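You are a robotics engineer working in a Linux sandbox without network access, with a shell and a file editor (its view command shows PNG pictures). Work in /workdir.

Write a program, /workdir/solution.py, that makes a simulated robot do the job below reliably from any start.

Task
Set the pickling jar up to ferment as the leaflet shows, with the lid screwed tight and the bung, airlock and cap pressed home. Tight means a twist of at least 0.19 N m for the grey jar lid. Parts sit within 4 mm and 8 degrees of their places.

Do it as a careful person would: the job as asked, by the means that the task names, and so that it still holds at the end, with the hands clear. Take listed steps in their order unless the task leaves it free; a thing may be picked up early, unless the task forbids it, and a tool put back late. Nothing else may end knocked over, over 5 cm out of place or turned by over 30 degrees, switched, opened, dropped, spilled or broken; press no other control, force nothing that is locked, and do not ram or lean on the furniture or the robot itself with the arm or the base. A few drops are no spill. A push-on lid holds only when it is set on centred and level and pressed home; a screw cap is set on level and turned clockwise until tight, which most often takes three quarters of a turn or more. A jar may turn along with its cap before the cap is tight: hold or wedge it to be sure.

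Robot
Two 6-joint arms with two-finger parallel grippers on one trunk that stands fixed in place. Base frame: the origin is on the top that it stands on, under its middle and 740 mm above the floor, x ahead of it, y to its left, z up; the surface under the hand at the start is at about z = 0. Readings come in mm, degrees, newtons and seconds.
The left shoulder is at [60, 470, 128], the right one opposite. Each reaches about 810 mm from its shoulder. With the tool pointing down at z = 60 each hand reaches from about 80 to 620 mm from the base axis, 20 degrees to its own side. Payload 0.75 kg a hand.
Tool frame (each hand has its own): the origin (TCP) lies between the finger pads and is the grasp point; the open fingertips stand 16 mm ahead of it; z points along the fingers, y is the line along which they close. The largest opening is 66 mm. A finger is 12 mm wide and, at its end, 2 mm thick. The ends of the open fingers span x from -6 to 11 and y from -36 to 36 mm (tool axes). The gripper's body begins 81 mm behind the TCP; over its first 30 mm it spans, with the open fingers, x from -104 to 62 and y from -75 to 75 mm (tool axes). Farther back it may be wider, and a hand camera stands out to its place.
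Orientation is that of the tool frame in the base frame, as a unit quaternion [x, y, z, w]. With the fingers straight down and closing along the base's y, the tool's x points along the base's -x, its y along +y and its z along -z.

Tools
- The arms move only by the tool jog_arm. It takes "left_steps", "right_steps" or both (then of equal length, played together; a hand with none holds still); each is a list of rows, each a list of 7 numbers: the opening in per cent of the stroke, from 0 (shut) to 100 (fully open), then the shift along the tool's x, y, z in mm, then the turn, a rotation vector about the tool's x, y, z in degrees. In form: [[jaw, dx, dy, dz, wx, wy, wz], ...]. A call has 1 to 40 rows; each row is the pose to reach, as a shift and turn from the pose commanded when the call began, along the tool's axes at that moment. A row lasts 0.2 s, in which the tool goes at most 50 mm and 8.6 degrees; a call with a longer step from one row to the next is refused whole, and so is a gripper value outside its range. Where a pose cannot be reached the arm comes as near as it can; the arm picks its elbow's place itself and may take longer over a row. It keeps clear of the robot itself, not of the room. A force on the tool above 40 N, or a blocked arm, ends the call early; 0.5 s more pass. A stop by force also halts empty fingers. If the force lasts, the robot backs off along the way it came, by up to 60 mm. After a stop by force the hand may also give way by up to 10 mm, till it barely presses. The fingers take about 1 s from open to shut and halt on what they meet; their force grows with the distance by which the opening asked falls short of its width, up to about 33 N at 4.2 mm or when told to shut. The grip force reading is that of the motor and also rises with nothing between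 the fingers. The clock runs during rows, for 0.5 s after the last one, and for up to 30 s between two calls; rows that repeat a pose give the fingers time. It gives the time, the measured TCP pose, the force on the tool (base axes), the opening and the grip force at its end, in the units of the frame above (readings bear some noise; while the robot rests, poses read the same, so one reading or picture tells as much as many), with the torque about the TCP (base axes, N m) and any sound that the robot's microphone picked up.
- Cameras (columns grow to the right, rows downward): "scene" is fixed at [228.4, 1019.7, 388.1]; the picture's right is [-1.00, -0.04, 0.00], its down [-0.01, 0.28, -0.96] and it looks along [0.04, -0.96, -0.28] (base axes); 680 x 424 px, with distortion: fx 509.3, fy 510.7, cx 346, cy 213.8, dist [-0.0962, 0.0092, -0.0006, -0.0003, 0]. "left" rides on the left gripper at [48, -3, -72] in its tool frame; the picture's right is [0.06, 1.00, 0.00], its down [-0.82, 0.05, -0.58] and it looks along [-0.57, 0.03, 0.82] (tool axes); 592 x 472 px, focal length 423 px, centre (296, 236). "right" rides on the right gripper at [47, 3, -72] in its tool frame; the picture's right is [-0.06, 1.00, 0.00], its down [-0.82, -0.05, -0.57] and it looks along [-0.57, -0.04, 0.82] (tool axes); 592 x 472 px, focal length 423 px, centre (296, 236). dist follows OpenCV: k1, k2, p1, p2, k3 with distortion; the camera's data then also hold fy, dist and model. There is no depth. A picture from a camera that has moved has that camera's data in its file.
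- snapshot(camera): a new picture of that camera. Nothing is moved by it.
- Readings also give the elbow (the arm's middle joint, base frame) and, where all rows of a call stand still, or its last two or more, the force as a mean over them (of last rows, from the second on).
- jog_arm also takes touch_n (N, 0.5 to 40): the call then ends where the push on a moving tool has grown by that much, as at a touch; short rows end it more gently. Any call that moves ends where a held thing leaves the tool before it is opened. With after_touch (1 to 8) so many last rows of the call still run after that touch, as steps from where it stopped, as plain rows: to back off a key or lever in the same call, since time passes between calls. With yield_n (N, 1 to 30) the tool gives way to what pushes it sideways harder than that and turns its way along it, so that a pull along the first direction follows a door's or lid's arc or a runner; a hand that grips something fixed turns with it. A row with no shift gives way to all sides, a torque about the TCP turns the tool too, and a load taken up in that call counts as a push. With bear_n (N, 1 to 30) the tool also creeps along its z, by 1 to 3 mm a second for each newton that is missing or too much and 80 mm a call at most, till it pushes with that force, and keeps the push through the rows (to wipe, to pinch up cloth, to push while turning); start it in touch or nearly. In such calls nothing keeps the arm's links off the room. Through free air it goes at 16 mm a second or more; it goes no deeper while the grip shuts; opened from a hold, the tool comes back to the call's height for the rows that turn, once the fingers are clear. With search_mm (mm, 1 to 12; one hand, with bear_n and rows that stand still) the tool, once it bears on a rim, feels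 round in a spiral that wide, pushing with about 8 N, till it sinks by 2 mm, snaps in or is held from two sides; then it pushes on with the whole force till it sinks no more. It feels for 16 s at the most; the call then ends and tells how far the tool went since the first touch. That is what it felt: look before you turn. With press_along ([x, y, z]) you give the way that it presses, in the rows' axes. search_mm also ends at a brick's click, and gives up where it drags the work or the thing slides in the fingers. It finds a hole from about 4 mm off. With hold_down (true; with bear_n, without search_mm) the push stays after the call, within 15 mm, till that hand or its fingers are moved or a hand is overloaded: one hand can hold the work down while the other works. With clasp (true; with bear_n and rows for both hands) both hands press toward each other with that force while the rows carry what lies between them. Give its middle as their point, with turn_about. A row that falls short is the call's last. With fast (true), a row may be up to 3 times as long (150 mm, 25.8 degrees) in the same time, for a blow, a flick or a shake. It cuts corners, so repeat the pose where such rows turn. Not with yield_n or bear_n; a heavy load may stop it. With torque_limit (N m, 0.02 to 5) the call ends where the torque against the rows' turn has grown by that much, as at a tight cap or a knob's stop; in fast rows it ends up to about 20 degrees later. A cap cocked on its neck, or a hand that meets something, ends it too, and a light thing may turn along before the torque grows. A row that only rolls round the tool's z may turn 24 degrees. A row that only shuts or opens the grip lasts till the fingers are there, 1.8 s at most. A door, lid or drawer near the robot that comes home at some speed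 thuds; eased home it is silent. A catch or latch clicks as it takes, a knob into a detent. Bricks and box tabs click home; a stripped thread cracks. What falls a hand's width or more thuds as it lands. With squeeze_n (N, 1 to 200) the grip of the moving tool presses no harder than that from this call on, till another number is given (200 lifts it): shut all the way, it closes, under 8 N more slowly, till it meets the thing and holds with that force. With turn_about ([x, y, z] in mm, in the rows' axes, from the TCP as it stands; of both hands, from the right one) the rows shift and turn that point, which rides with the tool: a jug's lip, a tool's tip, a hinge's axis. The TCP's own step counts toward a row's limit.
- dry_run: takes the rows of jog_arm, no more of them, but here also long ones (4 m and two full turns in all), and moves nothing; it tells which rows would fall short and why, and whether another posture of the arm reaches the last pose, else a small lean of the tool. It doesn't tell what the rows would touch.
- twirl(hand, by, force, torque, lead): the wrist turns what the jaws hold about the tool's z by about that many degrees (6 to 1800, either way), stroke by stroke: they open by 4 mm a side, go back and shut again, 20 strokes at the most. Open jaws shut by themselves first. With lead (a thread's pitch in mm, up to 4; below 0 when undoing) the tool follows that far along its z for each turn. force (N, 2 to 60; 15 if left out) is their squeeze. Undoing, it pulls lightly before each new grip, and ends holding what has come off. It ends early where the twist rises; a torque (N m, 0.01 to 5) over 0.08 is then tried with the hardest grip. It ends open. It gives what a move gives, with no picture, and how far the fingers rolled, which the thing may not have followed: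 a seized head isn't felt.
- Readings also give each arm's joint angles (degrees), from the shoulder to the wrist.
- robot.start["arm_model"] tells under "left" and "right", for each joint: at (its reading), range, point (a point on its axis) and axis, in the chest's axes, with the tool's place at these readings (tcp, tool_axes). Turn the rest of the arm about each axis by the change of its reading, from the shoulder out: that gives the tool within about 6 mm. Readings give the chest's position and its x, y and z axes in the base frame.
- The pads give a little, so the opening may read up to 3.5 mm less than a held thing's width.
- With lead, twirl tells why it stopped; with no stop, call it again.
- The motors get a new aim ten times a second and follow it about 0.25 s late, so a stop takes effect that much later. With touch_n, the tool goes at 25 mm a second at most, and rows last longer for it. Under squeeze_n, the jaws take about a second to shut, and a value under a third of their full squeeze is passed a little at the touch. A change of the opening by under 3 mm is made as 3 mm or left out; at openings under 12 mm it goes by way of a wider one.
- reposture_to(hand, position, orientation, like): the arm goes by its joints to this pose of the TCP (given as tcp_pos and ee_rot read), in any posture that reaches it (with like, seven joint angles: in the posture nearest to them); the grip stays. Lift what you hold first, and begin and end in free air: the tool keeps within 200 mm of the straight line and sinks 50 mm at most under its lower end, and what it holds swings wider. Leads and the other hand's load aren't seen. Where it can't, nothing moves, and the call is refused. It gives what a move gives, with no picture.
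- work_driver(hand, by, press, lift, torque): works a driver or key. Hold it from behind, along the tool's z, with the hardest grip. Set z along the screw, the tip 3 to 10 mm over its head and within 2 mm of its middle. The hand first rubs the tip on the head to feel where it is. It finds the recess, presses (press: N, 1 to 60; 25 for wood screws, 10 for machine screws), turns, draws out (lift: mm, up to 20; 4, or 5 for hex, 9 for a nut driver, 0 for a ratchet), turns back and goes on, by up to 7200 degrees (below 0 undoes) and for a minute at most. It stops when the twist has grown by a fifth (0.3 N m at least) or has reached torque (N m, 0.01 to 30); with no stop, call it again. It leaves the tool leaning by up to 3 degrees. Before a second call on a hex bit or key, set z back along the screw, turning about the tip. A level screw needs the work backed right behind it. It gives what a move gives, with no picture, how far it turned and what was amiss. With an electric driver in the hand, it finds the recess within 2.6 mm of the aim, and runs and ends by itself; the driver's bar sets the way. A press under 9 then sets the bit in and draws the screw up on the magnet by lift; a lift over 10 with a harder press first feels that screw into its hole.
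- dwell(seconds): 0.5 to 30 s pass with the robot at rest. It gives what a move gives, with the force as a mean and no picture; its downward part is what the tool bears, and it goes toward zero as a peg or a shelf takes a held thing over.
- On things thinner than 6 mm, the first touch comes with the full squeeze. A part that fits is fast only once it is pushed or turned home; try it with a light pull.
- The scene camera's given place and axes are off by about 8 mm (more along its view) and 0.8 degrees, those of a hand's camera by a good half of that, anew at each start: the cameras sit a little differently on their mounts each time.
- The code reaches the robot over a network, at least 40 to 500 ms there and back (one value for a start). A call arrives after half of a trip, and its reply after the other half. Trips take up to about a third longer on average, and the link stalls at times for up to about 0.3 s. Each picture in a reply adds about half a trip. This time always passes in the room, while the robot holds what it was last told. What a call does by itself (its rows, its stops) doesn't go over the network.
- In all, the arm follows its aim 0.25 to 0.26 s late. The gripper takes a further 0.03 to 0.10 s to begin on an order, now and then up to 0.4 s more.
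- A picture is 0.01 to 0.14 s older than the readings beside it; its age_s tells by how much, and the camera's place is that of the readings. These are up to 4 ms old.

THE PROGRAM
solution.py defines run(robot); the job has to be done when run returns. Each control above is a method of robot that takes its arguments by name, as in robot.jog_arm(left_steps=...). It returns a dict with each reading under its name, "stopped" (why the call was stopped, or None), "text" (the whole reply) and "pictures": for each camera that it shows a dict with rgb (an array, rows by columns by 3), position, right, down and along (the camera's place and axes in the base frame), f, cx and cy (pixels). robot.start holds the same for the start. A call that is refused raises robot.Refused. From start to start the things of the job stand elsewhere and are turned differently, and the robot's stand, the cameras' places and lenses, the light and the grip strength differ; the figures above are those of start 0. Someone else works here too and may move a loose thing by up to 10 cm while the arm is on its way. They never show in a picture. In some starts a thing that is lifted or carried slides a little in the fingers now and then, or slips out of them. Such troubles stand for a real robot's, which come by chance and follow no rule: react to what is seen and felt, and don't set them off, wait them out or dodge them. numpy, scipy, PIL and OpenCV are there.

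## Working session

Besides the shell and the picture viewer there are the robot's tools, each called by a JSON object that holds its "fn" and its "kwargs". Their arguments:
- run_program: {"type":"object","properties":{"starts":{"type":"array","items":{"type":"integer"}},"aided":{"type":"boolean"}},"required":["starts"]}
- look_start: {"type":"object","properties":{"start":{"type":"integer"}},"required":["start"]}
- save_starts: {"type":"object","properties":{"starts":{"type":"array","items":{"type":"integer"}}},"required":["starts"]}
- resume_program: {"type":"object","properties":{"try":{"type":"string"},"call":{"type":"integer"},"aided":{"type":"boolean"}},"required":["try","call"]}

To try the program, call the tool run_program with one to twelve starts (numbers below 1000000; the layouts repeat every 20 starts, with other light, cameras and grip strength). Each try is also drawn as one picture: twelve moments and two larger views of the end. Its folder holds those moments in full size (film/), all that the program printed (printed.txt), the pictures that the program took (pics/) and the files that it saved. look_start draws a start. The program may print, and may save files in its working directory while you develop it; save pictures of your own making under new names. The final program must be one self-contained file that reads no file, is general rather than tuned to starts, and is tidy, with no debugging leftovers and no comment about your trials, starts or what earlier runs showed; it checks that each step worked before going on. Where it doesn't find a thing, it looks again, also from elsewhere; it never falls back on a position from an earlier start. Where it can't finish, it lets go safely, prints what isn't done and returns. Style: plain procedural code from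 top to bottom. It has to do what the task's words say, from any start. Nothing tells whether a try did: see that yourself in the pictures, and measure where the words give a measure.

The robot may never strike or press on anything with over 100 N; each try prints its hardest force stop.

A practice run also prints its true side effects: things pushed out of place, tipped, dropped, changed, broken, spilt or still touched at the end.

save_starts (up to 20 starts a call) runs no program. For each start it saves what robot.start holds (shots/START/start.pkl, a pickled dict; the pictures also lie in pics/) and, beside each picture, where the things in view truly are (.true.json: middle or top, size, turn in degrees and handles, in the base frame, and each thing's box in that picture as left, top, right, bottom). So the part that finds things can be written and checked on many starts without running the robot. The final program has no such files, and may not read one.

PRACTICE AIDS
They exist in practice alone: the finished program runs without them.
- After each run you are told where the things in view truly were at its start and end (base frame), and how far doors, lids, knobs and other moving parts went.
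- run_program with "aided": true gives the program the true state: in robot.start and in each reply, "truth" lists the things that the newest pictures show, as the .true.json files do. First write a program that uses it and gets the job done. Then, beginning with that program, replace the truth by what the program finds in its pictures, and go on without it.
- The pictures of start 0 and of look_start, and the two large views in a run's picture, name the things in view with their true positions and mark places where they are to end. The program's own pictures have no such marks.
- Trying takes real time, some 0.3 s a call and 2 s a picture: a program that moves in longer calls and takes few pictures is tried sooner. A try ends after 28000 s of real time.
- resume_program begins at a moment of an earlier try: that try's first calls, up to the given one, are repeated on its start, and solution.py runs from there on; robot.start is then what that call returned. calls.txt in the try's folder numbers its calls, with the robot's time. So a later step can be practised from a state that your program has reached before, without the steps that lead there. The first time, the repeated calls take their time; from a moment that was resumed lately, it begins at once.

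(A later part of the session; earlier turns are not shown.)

```bash
cd /workdir; cat src/c_world.py src/d_clearance.py
```

```text
# ----------------------------------------------------------------- the table

things = {}     # name -> thing, for all that stands still
sightings = []  # where the cameras saw things
leaflet = {}    # middle of the leaflet's foot line, and the way in which it leans

LEAFLET_HALF, LEAFLET_DEPTH, LEAFLET_TOP, LEAFLET_SLOPE = 210, 193, 265, 1.75
POLE_FOOT = np.zeros(2)

# The tilts at which each kind can come to rest; it is laid out at the first.
RESTING = {kind: (0,) for kind in SHAPES}
RESTING.update(weight=(0, 90), collar=(0, 90), bung=(0, 63, 90, 180), airlock=(90, 180), float=(0, 90, 180),
               cap=(0, 90, 180))


def on_table(point):
    bases = min(size(point[:2] - SHOULDER[h][:2]) for h in HANDS)
    return -60 < point[0] < 760 and abs(point[1]) < 620 and bases > 90 and size(point[:2] - POLE_FOOT) > 55


def resting_pose(kind, tilt, yaw):
    """The axis of a part that rests on the table, and the height of its middle."""
    axis = spin(2, yaw) @ spin(1, tilt)[:, 2]
    return axis, np.max(PROFILE[kind] @ [size(axis[:2]), -axis[2]])


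def lying(thing):
    return abs(thing["axis"][2]) < 0.5


def resting_poses(kind, tilts, step=15):
    return [resting_pose(kind, tilt, yaw) for tilt in tilts for yaw in range(0, 360, step if tilt % 180 else 360)]


def drop_to(camera, pixel, height):
    way = ray(camera, pixel)
    return camera[0] + way * (height - camera[0][2]) / min(way[2], -0.05)


def examine(picture, thing, reach, others=(), **freedom):
    """Look for a thing within reach pixels of where it is thought to be."""
    camera = camera_of(picture)
    for window in (reach, 5) if reach > 12 else (reach,):
        score, pixel = match_colour(picture, thing, window, unobstructed(picture, thing, others))
        thing = dict(thing, at=drop_to(camera, pixel, thing["at"][2]))
    if score < 0.3 or thing["kind"] == "block":
        return dict(thing, score=score, shown=0.0, support=0.0, range=1.0)
    distance = size(thing["at"] - camera[0])
    slide = match_edges(picture, thing, others, 7 + 0.12 * FOCAL * RADIUS[thing["kind"]] / distance)
    thing = dict(thing, at=drop_to(camera, pixel + slide, thing["at"][2]))
    freedom = {"play": (5, 5, 0.04 * distance), "lean": 5 if lying(thing) else 0.01, **freedom}
    return dict(fit_outline(picture, thing, others, **freedom), score=score, range=distance)


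def convincing(fit):
    if fit["kind"] == "block":
        return fit["score"] > 0.55
    return fit["score"] > 0.45 and fit["shown"] > 0.45 and fit["support"] > 0.65


def likely_poses(picture, kind, pixel, tilts, reach):
    """The ways of resting, near a pixel, that suit its colours best: a few for each tilt."""
    likely = []
    for tilt in tilts:
        guesses = [new_thing(kind, drop_to(camera_of(picture), pixel, z), axis) for axis, z in resting_poses(kind, [tilt])]
        if len(guesses) > 1:
            order = np.argsort([-match_colour(picture, guess, reach)[0] for guess in guesses])
            guesses = [guesses[k] for k in (*order[:3], order[0] - len(order) // 2)]
        likely += guesses
    return likely


def search(picture, kind, fallen=False):
    """All things of one kind that the picture shows on the table."""
    camera = camera_of(picture)
    blobs = (cv2.GaussianBlur(picture["colours"][SHAPES[kind][0]], (0, 0), 1.5) > 0.5).astype(np.uint8)
    count, labels, stats, _ = cv2.connectedComponentsWithStats(blobs)
    found = []
    for label in 1 + np.argsort(-stats[1:, 4])[:10]:
        if stats[label, 4] < 60:
            break
        hull = cv2.convexHull(cv2.findNonZero((labels == label).astype(np.uint8)))
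        moments = cv2.moments(hull)
        pixel = np.array([moments["m10"], moments["m01"]]) / max(moments["m00"], 1)
        at = drop_to(camera, pixel, TALL[kind] / 2)
        radius = FOCAL * RADIUS[kind] / size(at - camera[0])
        area = np.pi * radius ** 2 * max(1, TALL[kind] / RADIUS[kind] / 2)
        if not on_table(at) or not 0.25 < moments["m00"] / area < 4 or behind_leaflet(at, camera[0]):
            continue
        guesses = likely_poses(picture, kind, pixel, RESTING[kind] if fallen else RESTING[kind][:1], 6)
        fit = max((examine(picture, guess, int(0.7 * radius) + 6) for guess in guesses), key=merit)
        if convincing(fit) and all(size(fit["at"] - known["at"]) > 25 for known in found):
            found.append(fit)
    return found


def merit(fit):
    return fit["score"] * (0.2 + fit["support"]) * (0.5 + fit["shown"])


def record(picture, fit, thing):
    """Keep a fitted outline as a sighting of the thing."""
    eye, frame = camera_of(picture)
    seen = (fit["at"] - eye) @ frame
    lateral = 0.25 + 0.001 * size(seen)
    covariance = frame.T @ fit["covariance"] @ frame + lateral ** 2 * np.eye(3) + 0.015 ** 2 * np.outer(seen, seen)
    sightings.append({"hand": picture["hand"], "q": picture["q"], "thing": thing, "seen": seen,
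                      "weight": np.linalg.cholesky(np.linalg.inv(covariance)).T})


def adjust(rounds=2):
    """Fit both arms' errors and the places of the things to all sightings."""
    marks = list({id(s["thing"]): s["thing"] for s in sightings}.values())
    index = {id(mark): i for i, mark in enumerate(marks)}
    start = np.array([[*mark["at"][:2], mark["level"][0]] for mark in marks])
    groups = []
    for k, hand in enumerate(HANDS):
        own = [s for s in sightings if s["hand"] == hand]
        if own:
            groups.append((k, hand, [index[id(s["thing"])] for s in own],
                           *(np.array([s[key] for s in own]) for key in ("q", "seen", "weight"))))
    count, cameras = len(ERROR_SPREAD), {}

    def residuals(x):
        places, rows = start + x[2 * count:].reshape(-1, 3), []
        for k, hand, which, q, seen, weight in groups:
            error = x[k * count:(k + 1) * count]
            key = (hand, error.tobytes())
            if key not in cameras:
                cameras[key] = camera_pose(hand, q, error)
            eye, frame = cameras[key]
            rows.append(np.einsum("nij,nj->ni", weight, np.einsum("ni,nij->nj", places[which] - eye, frame) - seen))
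        return np.concatenate(rows)

    if marks:
        x = np.r_[errors["left"], errors["right"], (np.array([mark["at"] for mark in marks]) - start).ravel()]
        spread = np.r_[ERROR_SPREAD, ERROR_SPREAD, np.ravel([[50, 50, mark["level"][1]] for mark in marks])]
        x, _ = least_squares(residuals, x, spread, rounds)
        errors.update(left=x[:count], right=x[count:2 * count])
        for mark, place in zip(marks, start + x[2 * count:].reshape(-1, 3)):
            mark["at"] = place
        return residuals(x)


def leaflet_coordinates(points):
    """Distance behind the leaflet's foot line, distance along it, and height."""
    return (points - leaflet["foot"]) @ spin(2, leaflet["yaw"])


def leaflet_gap(points):
    if not leaflet:
        return np.full(points.shape[:-1], 999.0)
    back, along, height = np.moveaxis(leaflet_coordinates(points), -1, 0)
    face = (height - LEAFLET_SLOPE * back) / np.hypot(1, LEAFLET_SLOPE)
    return np.max([face, abs(along) - LEAFLET_HALF, height - LEAFLET_TOP, back - LEAFLET_DEPTH], 0)


def behind_leaflet(point, eye):
    return leaflet_gap(np.linspace(point, eye, 30)).min() < -5


def find_leaflet(pictures):
    """Place the leaning board so that it covers paper and is bordered by wood."""
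    back, along = (g.ravel() for g in np.meshgrid([5, 15, 40, 80], np.linspace(-198, 198, 12)))
    paper = np.c_[back, along, back * LEAFLET_SLOPE]
    front = [[-10, y, 0] for y in np.linspace(-200, 200, 24)]
    border = np.array(front + [[x, y, 0] for x in np.linspace(0, 60, 8) for y in (-225, 225)])

    def scores(poses):
        frames, feet = spin(2, poses[:, 2]), np.c_[poses[:, :2], 0 * poses[:, 0]]
        shares = []
        for points in (paper, border):
            places = feet[:, None] + points @ np.swapaxes(frames, 1, 2)
            views = [(picture["colours"], project(camera_of(picture), places)) for picture in pictures]
            wood, white = (sum(sample(maps[name], pixels) for maps, pixels in views) for name in ("wood", "neutral"))
            shares.append([np.mean(count / (wood + white + 0.3), 1) for count in (wood, white)])
        return shares[0][1] - 5 * shares[0][0] + shares[1][0] - 3 * shares[1][1]

    best = np.array([530.0, 0.0, 0.0])
    for steps in ([np.arange(-150, 120, 15), np.arange(-560, 561, 35), np.arange(-21, 22, 6)],
                  [np.arange(-16, 17, 4), np.arange(-40, 41, 8), np.arange(-6, 7, 1.5)]):
        poses = best + np.stack(np.meshgrid(*steps), -1).reshape(-1, 3)
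        best = poses[scores(poses).argmax()]
    leaflet.update(foot=np.r_[best[:2], 0.0], yaw=best[2])


NAMES = {"jar": ["jar"], "plate": ["plate"], "weight": ["first weight", "second weight"], "lid": ["lid"],
         "collar": ["collar"], "bung": ["bung"], "airlock": ["airlock"], "float": ["float"], "cap": ["cap"],
         "block": ["block"]}
KIND = {name: kind for kind, names in NAMES.items() for name in names}


def settle_on_table(fit):
    """The thing that a fitted outline stands for, resting on the table."""
    kind = fit["kind"]
    tilt = min(RESTING[kind], key=lambda tilt: abs(tilt - angle_between(UP, fit["axis"])))
    axis, height = resting_pose(kind, tilt, bearing(fit["axis"]))
    return new_thing(kind, [*fit["at"][:2], height], axis)


def map_table(pictures):
    """Find the parts in the first pictures, and with them the arms' errors."""
    for gather in (60, 25):
        found = [(picture, fit) for picture in pictures for kind in NAMES for fit in search(picture, kind)]
        found.sort(key=lambda pair: -merit(pair[1]))
        things.clear()
        sightings.clear()
        for kind, names in NAMES.items():
            own = [pair for pair in found if pair[1]["kind"] == kind]
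            for name in names:
                groups = [[b for b in own if size(a[1]["at"][:2] - b[1]["at"][:2]) < gather] for a in own]
                if groups:
                    group = max(groups, key=lambda g: sum(merit(fit) ** 2 for _, fit in g))
                    own = [pair for pair in own if all(pair is not member for member in group)]
                    things[name] = settle_on_table(max((fit for _, fit in group), key=lambda f: merit(f) / f["range"]))
                    for picture, fit in group if kind != "block" else ():
                        record(picture, fit, things[name])
        adjust(10)
        find_leaflet(pictures)


# ----------------------------------------------------------------- clearance

# What a kind takes up, as tubes: inner radius, outer radius, bottom, top.
BULK = {kind: [(-99, RADIUS[kind], 0, TALL[kind])] for kind in SHAPES}
BULK.update(jar=[(-99, 60, 0, 88), (40, 57, 88, 102), (40, 44, 102, 126)], block=[(-99, 39, 0, 32)],
            plate=[(-99, 38, 0, 4), (-99, 6.5, 0, 36)], lid=[(-99, 48, 0, 20), (-99, 22, 0, 50)],
            airlock=[(16.5, 18, 18, 74), (-99, 5, 0, 62)])

# The hand as balls (x, y, z, radius), with a margin; fingers are given by one of them, shut.
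FINGER_BALLS = np.array([(x * side, y, z, r) for side in (-1, 1) for x, y, z, r in [
    (4, 1, 15, 1), (6, 3, 6, 3), (8, 5, -6, 5), (11, 8, -20, 7), (15, 11, -38, 11), (15, 13, -60, 15)]], float)
BODY_BALLS = np.array([(0, y, -92, 26) for y in (-62, -30, 0, 30, 62)] + [
    (50, 0, -77, 20), (28, 0, -86, 16), (-80, 0, -120, 44), (-40, 0, -125, 30), (0, 0, -130, 40), (0, 0, -170, 40),
    (0, 0, -205, 42)], float)
POLE = np.linspace([-10, 0, 80], [-200, 0, 560], 14)
JOINT_LOW, JOINT_HIGH = np.array([-170, -95, 14, -165, 12, -170]), np.array([170, 66, 170, 165, 122, 170])
LONGEST_SPAN = 598

held = {}       # hand -> the thing that it holds, in its tool frame


def in_world(hand, q, part):
    place, frame = tool_pose(hand, q)
    return dict(part, at=place + frame @ part["at"], axis=frame @ part["axis"])


def in_tool(hand, q, thing):
    place, frame = tool_pose(hand, q)
    return dict(thing, at=(thing["at"] - place) @ frame, axis=thing["axis"] @ frame)


def part_balls(part):
    """Balls that cover a held part."""
    r, half = RADIUS[part["kind"]], TALL[part["kind"]] / 2
    ring = (r - 5) * spokes_about(part["axis"], 10)
    return np.array([[*(part["at"] + spoke + z * part["axis"]), 7] for z in (5 - half, half - 5) for spoke in ring])


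def arm_balls(hand, q, opening, part=None):
    """Centres and radii of the balls that stand for hand, load and arm at the joint angles q."""
    fingers = [(FINGER_BALLS + [0, opening / 2, 0, 0]) * [1, side, 1, 1] for side in (-1, 1)]
    local = np.vstack(fingers + [BODY_BALLS] + ([part_balls(part)] if part else []))
    points, frames = chain(hand, true_joints(q, errors[hand]))
    centres = points[-1][..., None, :] + local[:, :3] @ np.swapaxes(frames[-1], -1, -2)
    links = [points[i] + (points[j] - points[i]) * t for i, j, first in ((1, 2, 0.58), (2, 4, 0.3))
             for t in np.arange(first, 1.01, 0.14)]
    centres = np.concatenate([centres, np.stack(links, -2)], -2) + errors[hand][9:12]
    return centres, np.r_[local[:, 3], [38] * len(links)]


def tube_gap(points, base, axis, tubes):
    offsets = points - base
    z = offsets @ axis
    r = np.sqrt(np.maximum(np.sum(offsets ** 2, -1) - z * z, 0))
    gaps = []
    for inner, outer, bottom, top in tubes:
        side, end = np.maximum(inner - r, r - outer), np.maximum(bottom - z, z - top)
        gaps.append(np.hypot(np.maximum(side, 0), np.maximum(end, 0)) + np.minimum(np.maximum(side, end), 0))
    return np.min(gaps, 0)


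def thing_gap(points, thing):
    return tube_gap(points, thing["at"] - thing["axis"] * TALL[thing["kind"]] / 2, thing["axis"], BULK[thing["kind"]])


def room_gap(points, skip=()):
    """How far the points are from the furniture, the robot's feet and the things."""
    gaps = [leaflet_gap(points), 735 - points[..., 0], tube_gap(points, np.zeros(3), UP, [(-99, 55, 0, 110)]),
            size(points[..., None, :] - POLE).min(-1) - 28]
    gaps += [tube_gap(points, SHOULDER[h] * [1, 1, 0], UP, [(-99, 108, 0, 22), (-99, 100, 0, 150)]) for h in HANDS]
    gaps += [thing_gap(points, thing) for name, thing in things.items() if name not in skip]
    return np.min(gaps, 0)


def clearance(hand, q, opening, part=None, skip=(), other=None):
    """The least gap between the arm and its surroundings; other is the other arm's joint angles."""
    centres, radii = arm_balls(hand, q, opening, part)
    gap = np.minimum(room_gap(centres, skip), centres[..., 2] + 20 * (radii < 6)) - radii
    if other is not None:
        theirs, their_radii = arm_balls(OTHER[hand], other, 66)
        theirs, their_radii = theirs[their_radii > 6], their_radii[their_radii > 6]
        gap = np.minimum(gap, (size(centres[..., None, :] - theirs) - their_radii).min(-1) - radii - 15)
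    return gap.min(-1)


def strain(hand, q):
    """How awkward a posture is: 0 when easy, infinite when out of range."""
    span = size(chain(hand, q)[0][4] - SHOULDER[hand])
    cost = 2 * ramp(span, 560, LONGEST_SPAN) ** 2 + (q[..., 3] / 60) ** 2 + 2 * ramp(-q[..., 4], -40, -12)
    cost = cost + ramp(q[..., 4], 110, 122) + ramp(abs(q[..., 5]), 140, 170)
    return np.where((span < LONGEST_SPAN) & np.all((q > JOINT_LOW) & (q < JOINT_HIGH), -1), cost, np.inf)
```

```bash
cd /workdir; cat src/e_motion.py
```

```text
# -------------------------------------------------------------------- motion

# The joints are soft: each hangs below its aim by the arm's weight, stops short of it by
# its friction, and gives way to a load by its stiffness (N m per degree).
FRICTION = np.array([0.18, 0.35, 0.45, 0.18, 0.25, 0.22])
STIFFNESS = np.radians([43, 265, 227, 200, 200, 200])
FULL_OPENING = 66.0

link = {}       # the robot and its latest reply
sounds = []     # what the microphone has picked up
aim = {}        # hand -> the joint angles that it was last told
jaw = {}        # hand -> the opening that it was last told, in mm
drag = {}       # hand -> each joint's lag beyond the usual, going down and going up


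class Trouble(Exception):
    """A step did not go as it should."""


def call(control, **arguments):
    try:
        reply = getattr(link["robot"], control)(**arguments)
    except link["robot"].Refused as refusal:
        raise Trouble(f"the robot refused ({refusal})") from None
    sounds.append(str(reply.get("heard", "")))
    return reply


def heard(sound):
    return any(sound in noise for noise in sounds)


def joints(hand):
    """The arm's joint readings, refined by the finer reading of the TCP's place."""
    reply, mirror = link["reply"], -SIDE[hand]
    q = np.array(reply[hand + "_joint angles"])[[0, 1, 3, 4, 5, 6]] * [mirror, 1, 1, mirror, 1, mirror]
    fine = nominal_joints(hand, np.array(reply[hand + "_tcp_pos"]), nominal_pose(hand, q)[1])
    return fine if abs(fine - q).max() < 0.5 else q


def opening(hand):
    return link["reply"][hand + "_opening"]


def load(hand):
    """How hard the hand pushes down; friction alone makes up to about 4 N of it."""
    return link["reply"][hand + "_contact_force"][2]


def sag(q):
    upper, fore = np.sin(np.radians(q[1] + ELBOW_BEND)), np.sin(np.radians(q[1] + q[2]))
    return np.array([0, 1.1 * upper + 0.8 * fore, 0.4 * fore, 0, 0, 0])


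def friction(q):
    return FRICTION + [0, 0.5 * abs(sag(q)[1]), 0, 0, 0, 0]


def lags(hand, q):
    """How far the aims have to lead the joints, their sag apart, to move them down and up."""
    return np.outer([-1, 1], friction(q)) + drag[hand]


def pull(hand):
    """How far the aims lead the joints now, their sag apart."""
    q = joints(hand)
    return np.clip(aim[hand] + sag(q) - q, -2 * friction(q), 2 * friction(q))


def take_aim(hand):
    """Give the arm a known aim that keeps it where it stands, since rows count from the last aim."""
    q, mirror = joints(hand) - sag(joints(hand)), -SIDE[hand]
    place, frame = nominal_pose(hand, q)
    like = np.insert(q * [mirror, 1, 1, mirror, 1, mirror], 2, 0)
    aim[hand] = q
    try:
        link["reply"] = call("reposture_to", hand=hand, position=place.tolist(), like=like.tolist(),
                             orientation=Rotation.from_matrix(frame).as_quat().tolist())
    except Trouble:
        pass


def strides(hand, path):
    """How far the tool shifts and turns from each posture of a path to the next."""
    places, frames = nominal_pose(hand, path)
    return size(np.diff(places, axis=0)), size(rotation_vector(np.swapaxes(frames[:-1], 1, 2) @ frames[1:]))


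def resample(path, marks, places):
    return np.array([np.interp(marks, places, column) for column in np.transpose(path)]).T


def send(aims, **options):
    """Play rows of joint aims, for one hand or both; tells why the robot stopped, if it did."""
    count, done = max(len(path) for path in aims.values()), 0
    aims = {hand: np.vstack([aim[hand], *path, *[path[-1]] * (count - len(path))]) for hand, path in aims.items()}
    pieces = np.max([np.divide(strides(hand, path), [[45], [8]]) for hand, path in aims.items()], (0, 1)) // 1 + 1
    marks = np.cumsum(np.repeat(1 / pieces, pieces.astype(int)))
    aims = {hand: resample(path, marks, np.arange(count + 1)) for hand, path in aims.items()}
    while done < len(marks):
        rows, length = {}, 40
        for hand, path in aims.items():
            origin, axes = nominal_pose(hand, aim[hand])
            places, frames = nominal_pose(hand, path[done:done + 40])
            turns = rotation_vector(axes.T @ frames)
            rows[hand] = np.c_[np.full(len(turns), 100 * jaw[hand] / FULL_OPENING), (places - origin) @ axes, turns]
            length = min(length, np.argmax(np.r_[size(turns) > 160, True]))
        link["reply"] = call("jog_arm", **{hand + "_steps": rows[hand][:length].tolist() for hand in rows}, **options)
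        short = any("out of reach" in key for key in link["reply"])
        stopped, done = link["reply"]["stopped"] or short and "the pose is out of reach", done + length
        for hand, path in aims.items():
            aim[hand] = path[done - 1]
            if stopped:
                take_aim(hand)
        if stopped:
            return stopped


def paced(hand, corners, pace):
    """Rows along a joint-space polyline, easing in and out; pace 1 is the travelling speed."""
    fine = np.vstack([corners[0]] + [np.linspace(a, b, 21)[1:] for a, b in zip(corners, corners[1:])])
    shifts, turns = strides(hand, fine)
    effort = np.max([shifts / 32, turns / 6.8, abs(np.diff(fine, axis=0)).max(1) / 8], 0)
    effort = np.r_[0, np.cumsum(effort / pace + 1e-9)]
    count = int(np.ceil(effort[-1] + 1.5)) if effort[-1] > 0.5 else 1
    steps = np.minimum(np.minimum(np.arange(1, count + 1), np.arange(count, 0, -1)), 2)
    return resample(fine, np.cumsum(steps) / steps.sum() * effort[-1], effort)


def leading(hand, path):
    """Aims that lead each joint along the path by its lag."""
    start = last = joints(hand)
    lead, aims = pull(hand), []
    for q in path:
        down, up = lags(hand, q)
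        wanted = np.where(q > last, up, down)
        wanted = np.where((lead / wanted > 1) & (abs(q - start) < 1), lead, wanted)
        moving = abs(q - last) > 0.03
        lead, last = np.where(moving, wanted, np.clip(lead, 1.5 * down, 1.5 * up)), np.where(moving, q, last)
        aims.append(q - sag(q) + lead)
    return np.array(aims)


def follow(paths, pace=1.0):
    """Move one hand or both through free air along joint-space corners."""
    before = {hand: joints(hand) for hand in paths}
    rows = {hand: paced(hand, [before[hand], *corners], pace) for hand, corners in paths.items()}
    stopped = send({hand: leading(hand, path) for hand, path in rows.items()})
    if stopped:
        raise Trouble(f"the move was stopped ({stopped})")
    for hand, path in rows.items():
        q = joints(hand)
        last = q - np.vstack([before[hand], path])[-min(3, len(path) + 1)]
        for way, moved in enumerate((last < -0.15, last > 0.15)):
            drag[hand][way, moved] += 0.3 * (pull(hand) - lags(hand, q)[way])[moved]
        drag[hand] = np.clip(drag[hand], -0.9 * FRICTION, 0.9 * FRICTION)


def jacobian(hand, q, point):
    """How a point in the tool frame shifts (mm) and how the tool turns for a degree of each joint."""
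    points, frames = chain(hand, true_joints(q, errors[hand]))
    tip = points[-1] + frames[-1] @ point
    axes = np.array([frames[j][:, JOINT_AXIS[j]] for j in range(6)])
    return np.vstack([np.radians(np.cross(axes, tip - np.array(points[:6]))).T, axes.T])


def trim(hand, goal, point, tolerance, tries=4):
    """Nudge the joints, the freer ones first, till the point is at its goal.

    tolerance is what may remain across (mm), in height (mm) and in angle.
    """
    scale = np.repeat(tolerance, [2, 1, 3])[:, None] * np.array([[1], [1], [1], [1], [1], [3]])
    for _ in range(tries):
        q = joints(hand)
        slopes = jacobian(hand, q, point) / scale
        miss = slopes @ (goal - q)
        if max(size(miss[:2]), abs(miss[2]), size(miss[3:])) < 1:
            return
        free = np.ones(6, bool)
        for _ in range(2):
            used = slopes * free
            step = np.linalg.solve(used.T @ used + np.diag(2.5 * friction(q)), used.T @ miss)
            free &= abs(step) > 0.1 * friction(q) + 0.02
        follow({hand: [q + step * free]})


def line(hand, start, goal):
    """Joint-space corners that keep the tool on a straight line."""
    (a, first), (b, second) = tool_pose(hand, start), tool_pose(hand, goal)
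    turn = rotation_vector(second @ first.T)
    shares = np.linspace(0, 1, int(size(b - a) / 15) + 2)[1:-1]
    return [joints_for(hand, a + (b - a) * t, rotation(turn * t) @ first) for t in shares] + [goal]


def raised(hand, q, height, inward=0, aside=0):
    """The posture q with the hand lifted to a height, drawn toward the shoulder and swung aside."""
    place, frame = nominal_pose(hand, q)
    place = place + unit((SHOULDER[hand] - place) * [1, 1, 0]) * inward + UP * max(height - place[2], 0)
    lifted = nominal_joints(hand, place, frame, LONGEST_SPAN - 8) + [aside, 0, 0, 0, 0, 0]
    return np.clip(lifted + 360 * np.round((q - lifted) / 360), JOINT_LOW, JOINT_HIGH)


def route(hand, goal):
    """Corners of a short way to the goal that keeps clear of everything."""
    start, other = joints(hand), joints(OTHER[hand])

    def gaps(q):
        return clearance(hand, q, max(opening(hand), jaw[hand]), held.get(hand), other=other)

    ends = gaps(np.array([start, goal]))
    low = min(nominal_pose(hand, q)[0][2] for q in (start, goal))
    best, best_way = -np.inf, None
    for aside in (0, 12, -12):
        ways = [[goal]] + [[raised(hand, start, low + rise, first, aside), raised(hand, goal, low + rise, second, aside),
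                            goal] for first, second in ((0, 0), (0, 70), (70, 0), (70, 70), (150, 150))
                           for rise in range(0, 281, 40)]
        for way in sorted(ways, key=lambda way: len(paced(hand, [start, *way], 1.0))):
            path = paced(hand, [start, *way], 0.5)
            places, gap = nominal_pose(hand, path)[0], gaps(path)
            wanted = np.min(ends[:, None] - 3 + 0.3 * size(places - places[[0, -1], None]), 0)
            spare = np.min(gap - np.minimum(wanted, 28))
            if spare > 0:
                return way
            if spare > best and gap.min() > min(*ends, 5) - 8:
                best, best_way = spare, way
    if best_way is None:
        raise Trouble("there is no clear way")
    return best_way


def travel(hand, goal):
    if abs(goal - joints(hand)).max() > 1.5:
        follow({hand: route(hand, goal)})


def slide(hand, goal, pace=0.5):
    follow({hand: line(hand, joints(hand), goal)}, pace)


def lift(hand, rise):
    q = joints(hand)
    slide(hand, raised(hand, q, nominal_pose(hand, q)[0][2] + rise))


def set_jaw(hand, width, **options):
    jaw[hand] = float(np.clip(width, 0, FULL_OPENING))
    send({hand: [aim[hand]] * 2}, **options)


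def relax(hand):
    """Take all strain out of the arm."""
    easy = joints(hand) - sag(joints(hand))
    send({hand: [(aim[hand] + easy) / 2, easy]})


def lower(hand, posture, heights):
    """Go down through the heights until the hand bears on something; tells whether it does.

    posture gives the joint angles for a height.
    """
    for height in heights:
        path = paced(hand, [joints(hand), *line(hand, joints(hand), posture(height))], 0.13)
        stopped = send({hand: leading(hand, path)}, touch_n=30)
        note('    lower', height, 'miss', tool_pose(hand, joints(hand))[0] - tool_pose(hand, posture(height))[0], 'F', load(hand), stopped)  #DEV
        if stopped or load(hand) > 7:
            return True
    return False


def bear(hand, path, point, force):
    """Follow a path of postures while a point of the tool pushes down with this force."""
    motion, (down, up) = path[-1] - path[0], lags(hand, path[-1])
    lead = np.where(motion > 0.15, up, np.where(motion < -0.15, down, 0)) - sag(path[-1])
    torques = [jacobian(hand, q, point)[:3].T @ (-force * UP) for q in path[1:]]
    return send({hand: path[1:] + lead + np.degrees(torques) / 1000 / STIFFNESS})
```

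```bash
cd /workdir; cat src/f_looking.py
```

```text
# ------------------------------------------------------------------- looking

# Views that cover the table, for the left hand: x, y, yaw, tilt.  The right hand mirrors them.
SURVEY = [(320, 200, -175, -15), (265, 185, -110, 0), (365, 175, -65, 5), (235, 335, -5, -10), (200, 270, 20, -5),
          (305, 170, 110, -15)]
SECOND_SURVEY = [(250, 330, 150, -10), (340, 330, -20, -15), (330, 160, -10, 12), (340, 150, -120, 5),
                 (190, 190, -60, -12), (230, 170, -150, -15)]
YAWS = np.arange(-180, 180, 15.0)

# The parts that are open at their base, with a radius that takes in the hole and some of its rim.
OPEN_END = {"float": 7.6, "cap": 19.2}
STEM = 18       # the length of the airlock's stem

# How a part may have slipped in the fingers: how far ahead, how far down, and by what angle.
SLIPS = [(0, 0, 0), (0, 4, 0), (0, 8, 0), (0, -4, 0), (0, 0, 10), (0, 0, -10), (0, 4, 20), (0, 4, -20)]
WIDE_SLIPS = [(5, 2, 0), (-5, 2, 0), (0, 0, 25), (0, 0, -25), (0, 0, 40), (0, 0, -40)]

fitted = []     # names of the parts that are on the jar, from the bottom up


def survey_posture(hand, view):
    x, y, yaw, tilt = view
    return joints_for(hand, np.array([x, y * SIDE[hand], 290.0]), tool_frame(yaw * SIDE[hand], tilt))


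def rest_posture(hand):
    """Out of the other arm's way, with the jar in view."""
    place = np.array([290.0, 430.0 * SIDE[hand], 300.0])
    way = (things["jar"]["at"] if "jar" in things else np.array([300.0, 0.0, 0.0])) - place
    tilt = np.clip(angle_between(way - 130 * UP, -UP) - 28, 0, 25)
    return joints_for(hand, place, tool_frame(bearing(way), tilt))


def make_room(hand):
    """Take the other arm out of this one's way."""
    travel(OTHER[hand], rest_posture(OTHER[hand]))


def best_view(hands, point, distance, yaw, tilt=0):
    """The hand and the posture that show a point, as nearly from this yaw and tilt as is easy."""
    tilts, yaws = np.meshgrid(np.arange(-20, 61, 10.0), YAWS)
    frames, views = tool_frame(yaws.ravel(), tilts.ravel()), []
    for hand in hands:
        eye = mount[hand] + distance * CAMERA_TURN[hand] @ unit(np.array([0, -0.15, 1]))
        q = joints_for(hand, point - frames @ eye, frames)
        cost = strain(hand, q) + (angle_between(heading(yaws), heading(yaw)) / 40).ravel() ** 2
        cost += ((tilts.ravel() - tilt) / 30) ** 2 + np.where(clearance(hand, q, FULL_OPENING) > 18, 0, np.inf)
        views.append((cost.min(), hand, q[cost.argmin()]))
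    cost, hand, q = min(views, key=lambda view: view[0])
    if not np.isfinite(cost):
        raise Trouble("no hand can look there")
    return hand, q


def snapshot(hand):
    return call("snapshot", camera=hand)["pictures"][hand]["rgb"]


def in_view(picture, thing):
    camera = camera_of(picture)
    depth = ((thing["at"] - camera[0]) @ camera[1])[2]
    reach = FOCAL * RADIUS[thing["kind"]] / max(depth, 1)
    return 40 < depth < 900 and np.all(abs(project(camera, thing["at"]) - CENTRE) < CENTRE + 0.5 * reach)


def unobstructed(picture, thing, others):
    """The picture with everything masked that stands in front of the thing."""
    camera, clear = camera_of(picture), picture["clear"].copy()
    way = thing["at"] - camera[0]
    for other in others:
        offset = other["at"] - camera[0]
        if 0 < offset @ unit(way) < size(way) and size(np.cross(offset, unit(way))) < 130:
            clear *= 1 - cv2.dilate(silhouette(other, camera), np.ones((5, 5), np.uint8))
    return clear


def measure_grip(picture):
    """Measure how the held part lies in the hand, where it may have slid or swung."""
    hand, q = picture["hand"], picture["q"]
    part, frame = in_world(hand, q, held[hand]), tool_pose(hand, q)[1]
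    fit = fit_outline(picture, part, (), play=(1.5, 1.5, 1), lean=2)
    squeezed = part["kind"] == "bung"
    for ahead, sink, lean in SLIPS if squeezed else SLIPS + WIDE_SLIPS:
        if fit["support"] < 0.7:
            guess = dict(part, at=part["at"] - ahead * frame[:, 0] - sink * UP,
                         axis=rotation(lean * frame[:, 1]) @ part["axis"])
            tried = fit_outline(picture, guess, (), play=(3, 3, 3), lean=4, reaches=(12, 8, 5, 3, 2, 1.5))
            fit = tried if tried["support"] > fit["support"] + 0.05 else fit
    held[hand]["support"] = fit["support"]
    if fit["support"] > 0.6:
        # The camera judges distance badly, most of all of the squeezed bung, and parts mostly slide downward.
        part = in_tool(hand, q, fit)
        moved = part["at"] + part["lever"] * part["axis"] - part["pinch"]
        doubt = unit(part["pinch"] - mount[hand]) * (2.5 if squeezed else 1.0)
        likely = np.eye(3) + 9 * np.outer(frame[2], frame[2])
        misjudged = doubt @ np.linalg.solve(likely + np.outer(doubt, doubt), moved)
        held[hand] = dict(part, at=part["at"] - doubt * (misjudged if squeezed else np.clip(misjudged, -1.2, 1.2)))
    return fit  #DEV


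def in_front(thing):
    """All that may hide a thing; the airlock does not hide the float inside it."""
    see_through = ("block", "airlock") if thing["kind"] == "float" else ("block",)
    carried = [in_world(hand, joints(hand), part) for hand, part in held.items()]
    return [other for other in things.values() if other is not thing and other["kind"] not in see_through] + carried


def in_place(picture, fit, thing):
    """Whether an outline lies in the direction in which the map has the thing."""
    view = thing["at"] - camera_of(picture)[0]
    return size(np.cross(fit["at"] - thing["at"], unit(view))) < 7 + 0.015 * size(view)


def take_look(hand):
    """Take a picture and bring all that it shows up to date; it lists the things that were seen."""
    picture = new_picture(hand, joints(hand), opening(hand), snapshot(hand))
    picture["seen"] = {}
    if hand in held:
        measure_grip(picture)
    for name, thing in things.items():
        if name == "block" or not in_view(picture, thing):
            continue
        if name not in fitted:
            fit = examine(picture, thing, 12, in_front(thing))
        elif size(thing["at"] - camera_of(picture)[0]) < 330:
            fit = dict(fit_outline(picture, thing, in_front(thing), play=(2, 2, 4)), score=0.6)
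            if name == fitted[-1] and fit["support"] < 0.6:
                wide = fit_outline(picture, thing, in_front(thing), play=(4, 4, 4), reaches=(14, 9, 5, 3, 2, 1.5))
                fit = dict(wide, score=0.6) if wide["support"] > 0.7 else fit
        else:
            continue
        picture.setdefault("fits", {})[name] = fit  #DEV
        plain = fit["shown"] > 0.25 and fit["support"] > 0.55 and fit["score"] + fit["support"] > 1.1
        if plain and in_place(picture, fit, thing):
            picture["seen"][name] = fit
            record(picture, fit, thing)
    adjust()
    return picture


def spot_part(picture, name):
    """Put a part on the map if the picture shows it on the table."""
    kind = KIND[name]
    for fit in search(picture, kind, fallen=True):
        twins = [things[twin] for twin in NAMES[kind] if twin in things and twin != name]
        if all(size(fit["at"] - twin["at"]) > 30 for twin in twins):
            things[name] = settle_on_table(fit)
            record(picture, fit, things[name])
            adjust()
            return True
    return False


def centre_on_jar():
    for name in fitted:
        things[name] = dict(things[name], at=np.r_[things["jar"]["at"][:2], things[name]["at"][2]])


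def jar_elsewhere(picture):
    if "jar" not in things or "jar" in picture["seen"]:
        return False
    return any(not in_place(picture, fit, things["jar"]) for fit in search(picture, "jar"))


def look(hand, expected=()):
    """Look, and once more when the arm has come to rest if the picture is not as expected."""
    picture = take_look(hand)
    if expected and not set(expected) & set(picture["seen"]) or jar_elsewhere(picture):
        link["reply"] = call("dwell", seconds=0.7)
        picture = take_look(hand)
        if jar_elsewhere(picture):
            spot_part(picture, "jar")
            centre_on_jar()
            raise Trouble("the jar has been moved")
    return picture


def look_from(hand, q, expected=()):
    make_room(hand)
    jaw[hand] = FULL_OPENING
    travel(hand, q)
    return look(hand, expected)


def survey():
    """Look over the table with both hands, and find the parts."""
    shots = [(hand, joints(hand), link["reply"]["pictures"][hand]["rgb"]) for hand in HANDS]
    for hand in HANDS:
        take_aim(hand)
    for views in (SURVEY, SECOND_SURVEY):
        for view in views:
            follow({hand: [survey_posture(hand, view)] for hand in HANDS})
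            shots += [(hand, joints(hand), snapshot(hand)) for hand in HANDS]
        for hand in HANDS:
            measure_mount(hand, [rgb for own, _, rgb in shots if own == hand], opening(hand))
        map_table([new_picture(hand, q, opening(hand), rgb) for hand, q, rgb in shots])
        if all(name in things for names in NAMES.values() for name in names if name != "block"):
            break
    follow({hand: [rest_posture(hand)] for hand in HANDS})


def outward(point):
    """The yaw in which the nearer arm reaches out to a point."""
    return bearing(point - SHOULDER["left" if point[1] > 0 else "right"])


def find_again(name, near):
    """Search for a part: around a point first, then all over the table.  Tells whether it was found."""
    near = near * [1, 1, 0]
    views = [best_view(HANDS, near, 400, outward(near) + turn, -10) for turn in (0, 100, -100)]
    views += [(hand, survey_posture(hand, view)) for hand in HANDS for view in SURVEY + SECOND_SURVEY]
    for hand, q in views:
        try:
            if spot_part(look_from(hand, q), name):
                note('found', name, things[name]['at'], things[name]['axis'])  #DEV
                return True
        except Trouble as trouble:
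            print(f"{name}: a view is left out, as {trouble}")
    return False


def look_closely(name, yaw, tilt):
    return look_from(*best_view(HANDS, things[name]["at"], 180, yaw, tilt), [name])


def outward_first(yaws, point):
    return sorted(yaws, key=lambda yaw: -heading(yaw) @ heading(outward(point)))


def study_pose(name):
    """Settle how a part rests, from a view that shows both its ends."""
    thing, kind = things[name], KIND[name]
    if lying(thing):
        picture = look_closely(name, outward_first(bearing(thing["axis"]) + np.array([-90, 90]), thing["at"])[0], -20)
    else:
        picture = look_closely(name, outward(thing["at"]), 15)
    guesses = likely_poses(picture, kind, project(camera_of(picture), thing["at"]), RESTING[kind], 45)
    fits = [examine(picture, guess, 45, in_front(thing), reaches=(12, 8, 5, 3, 2, 1.5)) for guess in guesses]
    fits.append(examine(picture, thing, 12, in_front(thing)))
    note('   poses', [(np.round(f['axis'], 1).tolist(), round(f['score'], 2), round(float(f['support']), 2)) for f in fits])  #DEV
    fit = max(fits, key=merit)
    if not convincing(fit):
        raise Trouble(f"the {name} is not where it was")
    if kind == "airlock" and lying(fit):
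        fit = find_stem(picture, fit)
    things[name] = settle_on_table(fit)
    record(picture, fit, things[name])
    if kind in OPEN_END:
        find_open_end(name)


def find_stem(picture, fit):
    """Tell the ends of the lying airlock apart: its stem sticks out of the cup at one of them."""
    cup = fit["at"] + STEM / 2 * fit["axis"]
    stems = cup + np.multiply.outer(np.outer([-1, 1], np.linspace(32, 42, 8)), fit["axis"])
    behind, ahead = sample(picture["colours"]["neutral"], project(camera_of(picture), stems)).mean(1)
    note('   stem', behind, ahead)  #DEV
    return dict(fit, at=2 * cup - fit["at"], axis=-fit["axis"]) if ahead > behind + 0.2 else fit


def find_open_end(name):
    """Tell the ends of the float or the cap apart: the closed one is evenly bright."""
    thing = things[name]
    for yaw in outward_first(bearing(thing["axis"]) + np.array([0, 180]), thing["at"]):
        picture = look_closely(name, yaw, 20)
        fit, camera = picture["seen"].get(name), camera_of(picture)
        facing = unit(camera[0] - fit["at"]) @ fit["axis"] if fit else 0
        if abs(facing) > 0.4:
            end = fit["at"] + np.sign(facing) * fit["axis"] * TALL[name] / 2
            face = end + np.multiply.outer(np.linspace(2, OPEN_END[name], 8), spokes_about(fit["axis"]))
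            dark, bright = np.percentile(sample(picture["image"], project(camera, face)).sum(-1) + 10, [10, 90])
            note('   open end', facing, dark / bright)  #DEV
            thing["axis"] = thing["axis"] * np.sign(facing) * (1 if dark > 0.66 * bright else -1)
            return
    raise Trouble(f"no end of the {name} can be seen")
```

```bash
cd /workdir; cat src/g_planning.py src/h_handling.py
```

```text
# ------------------------------------------------------------------ planning

# Each kind's grips: their heights above the part's base, their depth in the fingers, their width.
# Only the airlock can go on the jar by its second grip; the others serve to right a fallen part.
GRIP = {"plate": ([20], 10, 12.8), "weight": ([10], 10, 47.6), "lid": ([37], 7, 43.8), "collar": ([10.5], 10, 57.4),
        "bung": ([20.5, 15], 10, 29.7), "airlock": ([52, 33], 8, 36), "float": ([30, 17], 10.5, 21.8),
        "cap": ([10.5, 7], 10, 43.6)}
TILTS = np.arange(-135, 136, 5.0)
STAND_OFF = 65
DETOUR = 3.5    # what it costs to set a part down on its way

setbacks = []   # hands and postures with which the present step has failed


def base_of(thing):
    return thing["at"] - thing["axis"] * TALL[thing["kind"]] / 2


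def grip_pose(thing, height, depth, yaw, tilt):
    """The tool's pose for a grip; yaw and tilt count from the part's own axis."""
    axis = thing["axis"]
    frame = spin(2, bearing(axis) * lying(thing)) @ spin(1, angle_between(UP, axis)) @ tool_frame(yaw, tilt)
    return base_of(thing) + np.multiply.outer(height, axis) - depth * frame[..., 2], frame


def grip_costs(hand, thing, grip, skip, rise=None):
    """What each height and tilt (rows) and each yaw (columns) costs at a thing, and the postures.

    The hand comes along its fingers, or, with rise, from that far straight above.
    """
    heights, depth, width = grip
    height, tilt, yaw = (g.reshape(-1, len(YAWS)) for g in np.meshgrid(heights, TILTS, YAWS, indexing="ij"))
    place, frame = grip_pose(thing, height, depth, yaw, tilt)
    away = -STAND_OFF * frame[..., 2] if rise is None else rise * UP
    near, far = joints_for(hand, place, frame), joints_for(hand, place + away, frame)
    width = min(width + (11 if rise is None else 5), FULL_OPENING)
    lowest = place[..., 2] + 16 * frame[..., 2, 2] - 5 * abs(frame[..., 2, 0]) - (width / 2 + 2) * abs(frame[..., 2, 1])
    slant, airlock = angle_between(frame[..., 2], -UP), thing["kind"] == "airlock"
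    allowed = slant < (91 if airlock and not lying(thing) else 56)
    allowed &= (height == heights[0]) | airlock | (rise is None)
    cost = strain(hand, near) + 0.5 * strain(hand, far) + 20 * frame[..., 2, 1] ** 2 + (height != heights[0])
    cost += abs(abs(tilt) - 60) / 60 if airlock else slant ** 2 / 800
    if thing["kind"] == "plate" and rise is not None:
        # The arm gives least along its reach; a rub in that direction must not swing the plate.
        cost += 0.8 * np.cos(np.radians(near[..., 5])) ** 2
    cost += sum(3 * (abs(near - q).max(-1) < 35) for own, q in setbacks if own == hand)
    usable = np.isfinite(cost) & allowed & (lowest > 1) & (abs(near - far).max(-1) < 45)
    if usable.any():
        gap = np.minimum(*(clearance(hand, q[usable], width, skip=skip) for q in (near, far)))
        room = 16 if rise is None else np.clip(gap.max(), 4, 16)
        cost[usable] += np.where(gap > -5, 4 * np.maximum(1 - gap / room, 0) ** 2, np.inf)
    return np.where(usable, cost, np.inf), near


def best_grip(kind, starts, ends):
    """The cheapest hand, grip and yaws, given each hand's costs where the part is and where it goes."""
    heights, tilts = (g.ravel() for g in np.meshgrid(GRIP[kind][0], TILTS, indexing="ij"))
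    plans = []
    for hand in HANDS:
        (first, pick), (second, put) = starts[hand], ends[hand]
        roll = abs(pick[:, :, None, 5] - put[:, None, :, 5]) + abs(pick[:, :, None, 5] - joints(hand)[5]) / 2
        total = first[:, :, None] + second[:, None, :] + roll / 400
        k, i, j = np.unravel_index(total.argmin(), total.shape)
        plans.append({"hand": hand, "height": heights[k], "tilt": tilts[k], "pick": YAWS[i], "put": YAWS[j],
                      "cost": total[k, i, j]})
    return min(plans, key=lambda plan: plan["cost"])


def free_spots(kind, tilts, skip=()):
    """Places on the table where a part could be set down at these tilts."""
    grid = np.array([[x, y, 0.0] for x in range(140, 501, 40) for y in range(-320, 321, 40)])
    room = room_gap(grid + 10 * UP, skip) - max(RADIUS[kind], TALL[kind] / 2)
    spots = []
    for i in np.argsort(-np.minimum(room, 70) + abs(grid[:, 1]) / 20):
        if room[i] > 25 and all(size(grid[i] - spot) > 75 for spot in spots):
            spots.append(grid[i])
    poses = resting_poses(kind, tilts, 45)
    return [new_thing(kind, spot + height * UP, axis) for spot in spots[:16] for axis, height in poses]


def plan_move(name, goal, rise):
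    """How to take a part to its goal: directly, or first to a spot from where that goes better."""
    thing = things[name]
    kind = thing["kind"]
    starts = {hand: grip_costs(hand, thing, GRIP[kind], [name]) for hand in HANDS}
    ends = {hand: grip_costs(hand, goal, GRIP[kind], [name] + fitted[-1:], rise) for hand in HANDS}
    best = dict(best_grip(kind, starts, ends), spot=None)
    tilts = [tilt for tilt in RESTING[kind] if tilt == 0 or tilt == 90 and thing["axis"][2] < 0.5]
    spots = free_spots(kind, tilts, [name]) if best["cost"] > DETOUR + 1 else []
    tables = [{hand: grip_costs(hand, spot, GRIP[kind], [name]) for hand in HANDS} for spot in spots]
    ease = np.array([np.ravel([table[hand][0].min(1) for hand in HANDS]) for table in tables + [ends]])
    hops = np.min(ease[:-1, None] + ease, -1)
    onward = np.minimum(hops[:, -1], np.min(DETOUR + 0.7 * hops[:, :-1] + hops[:, -1], 1, initial=np.inf))
    for spot, table, rest in zip(spots, tables, onward):
        first = best_grip(kind, starts, table)
        if DETOUR + 0.7 * first["cost"] + rest < best["cost"]:
            best = dict(first, spot=spot, cost=DETOUR + 0.7 * first["cost"] + rest)
    if not np.isfinite(best["cost"]):
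        raise Trouble(f"no hand can take the {name} to its place")
    return best


def plan_touch(name, grip):
    """The hand, yaw and tilt with which a part on the jar is best reached from above."""
    costs = np.array([grip_costs(hand, things[name], grip, [name], 40)[0] for hand in HANDS]) + TILTS[:, None] ** 2 / 250
    for k, hand in enumerate(HANDS):
        costs[k] += angle_between(heading(YAWS), -tool_pose(hand, joints(hand))[1][:, 0]) / 400
    k, i, j = np.unravel_index(costs.argmin(), costs.shape)
    if not np.isfinite(costs.min()):
        raise Trouble(f"no hand can reach the {name}")
    return HANDS[k], YAWS[j], TILTS[i]


def plan_strokes():
    """The hand and the tilt that turn the lid best, with the first and the last yaw of a stroke."""
    (height,), depth, _ = GRIP["lid"]
    yaws, plans = np.arange(360, -360, -4.0), []
    for hand in HANDS:
        for tilt in np.arange(-45, 46, 5.0):
            q = joints_for(hand, *grip_pose(things["lid"], height, depth, yaws, tilt))
            cost = strain(hand, q) + np.where(clearance(hand, q, FULL_OPENING, skip=["lid"]) > 3, 0, np.inf)
            ends = np.flatnonzero(np.r_[True, (cost[1:] > 3) | (abs(np.diff(q, axis=0)).max(1) > 20), True])
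            k = np.argmax(np.diff(ends))
            first, last = ends[k] + 1, ends[k + 1] - 1
            if last - first > 8:
                price = cost[first:last].mean() + abs(tilt) / 4 + 100 / (last - first)
                plans.append((price, hand, tilt, yaws[first], yaws[last]))
    if not plans:
        raise Trouble("no hand can turn the lid")
    return min(plans)[1:]


# ------------------------------------------------------------------ handling

def holds(hand):
    """Whether something is between the fingers; the rubber bung gives by several mm."""
    return opening(hand) > 0.4 * GRIP[held[hand]["kind"]][2]


def check_grip(hand):
    if not holds(hand):
        raise Trouble("the part is not in the fingers")


def confirm(hand, name):
    """Look at a part on the table from close by; it has to be where the map has it."""
    thing, fit = things[name], look(hand, [name])["seen"].get(name)
    if fit is None:
        raise Trouble(f"the {name} is not where it was")
    if lying(thing):
        thing["axis"] = settle_on_table(fit)["axis"]


def pick_up(name, plan):
    hand, kind = plan["hand"], KIND[name]
    _, depth, width = GRIP[kind]

    def posture(back):
        return joints_for(hand, *grip_pose(things[name], plan["height"], depth + back, plan["pick"], plan["tilt"]))

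    make_room(hand)
    jaw[hand] = FULL_OPENING
    travel(hand, posture(STAND_OFF))
    confirm(hand, name)
    widths = np.minimum(width + np.array([30, 20, 11]), FULL_OPENING)
    jaw[hand] = float(max(widths, key=lambda w: min(clearance(hand, posture(0), w, skip=[name]), 10)))
    slide(hand, posture(26), 0.6)
    confirm(hand, name)
    slide(hand, posture(0), 0.3)
    trim(hand, posture(0), np.array([0, 0, depth]), (1.0, 1.0, 1.0))
    set_jaw(hand, 0, squeeze_n=14 if kind == "bung" else 200)
    if not 0.65 * width < opening(hand) < width + 4:
        raise Trouble(f"the fingers have not closed on the {name} as they should")
    part = in_tool(hand, joints(hand), things.pop(name))
    at, axis, lever = part["at"] * [1, 0, 1], unit(part["axis"] * [1, 0, 1]), plan["height"] - TALL[kind] / 2
    held[hand] = dict(part, name=name, at=at, axis=axis, lever=lever, pinch=at + lever * axis)
    note('gripped', name, opening(hand), part['at'], part['axis'])  #DEV
    lift(hand, 45)
    check_grip(hand)


def holding_posture(hand, base, axis, frame):
    """The posture, near the given tool frame, that puts the held part's base and axis there."""
    part = held[hand]
    frame = swing(frame @ part["axis"], axis) @ frame
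    return joints_for(hand, base - frame @ base_of(part), frame)


def let_go(hand):
    """Open the fingers and take them up and away; tells where the part was left."""
    if load(hand) > 5:
        relax(hand)
    part = in_world(hand, joints(hand), held.pop(hand))
    set_jaw(hand, GRIP[part["kind"]][2] + {"weight": 9, "float": 5}.get(part["kind"], 18))
    lift(hand, 70)
    jaw[hand] = FULL_OPENING
    return part


def set_down(hand, spot, frame):
    """Leave the held part at a spot on the table."""
    def posture(height):
        return holding_posture(hand, base_of(spot) + height * UP, spot["axis"], frame)

    travel(hand, posture(35))
    check_grip(hand)
    look(hand)
    lower(hand, posture, (3, 0, -2))
    part = let_go(hand)
    things[part["name"]] = new_thing(spot["kind"], [*part["at"][:2], spot["at"][2]], spot["axis"])


def put_aside(hand):
    """Set the held part down at the nearest easy spot: as it was laid out, or else leaning or lying."""
    kind, q = held[hand]["kind"], joints(hand)
    frames = spin(2, YAWS) @ tool_pose(hand, q)[1]
    for tilt in (RESTING[kind][0], 25, 90):
        options = []
        for spot in free_spots(kind, [tilt]):
            for frame in frames:
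                goal = holding_posture(hand, base_of(spot), spot["axis"], frame)
                cost = strain(hand, goal) + size(goal - q) / 100 + 3 * tool_pose(hand, goal)[1][2, 2]
                options.append((cost, goal, spot, frame))
        for cost, goal, spot, frame in sorted(options, key=lambda option: option[0]):
            if np.isfinite(cost) and clearance(hand, goal, opening(hand) + 10) > 3:
                return set_down(hand, spot, frame)
    raise Trouble(f"there is no room to set the {held[hand]['name']} down")
```

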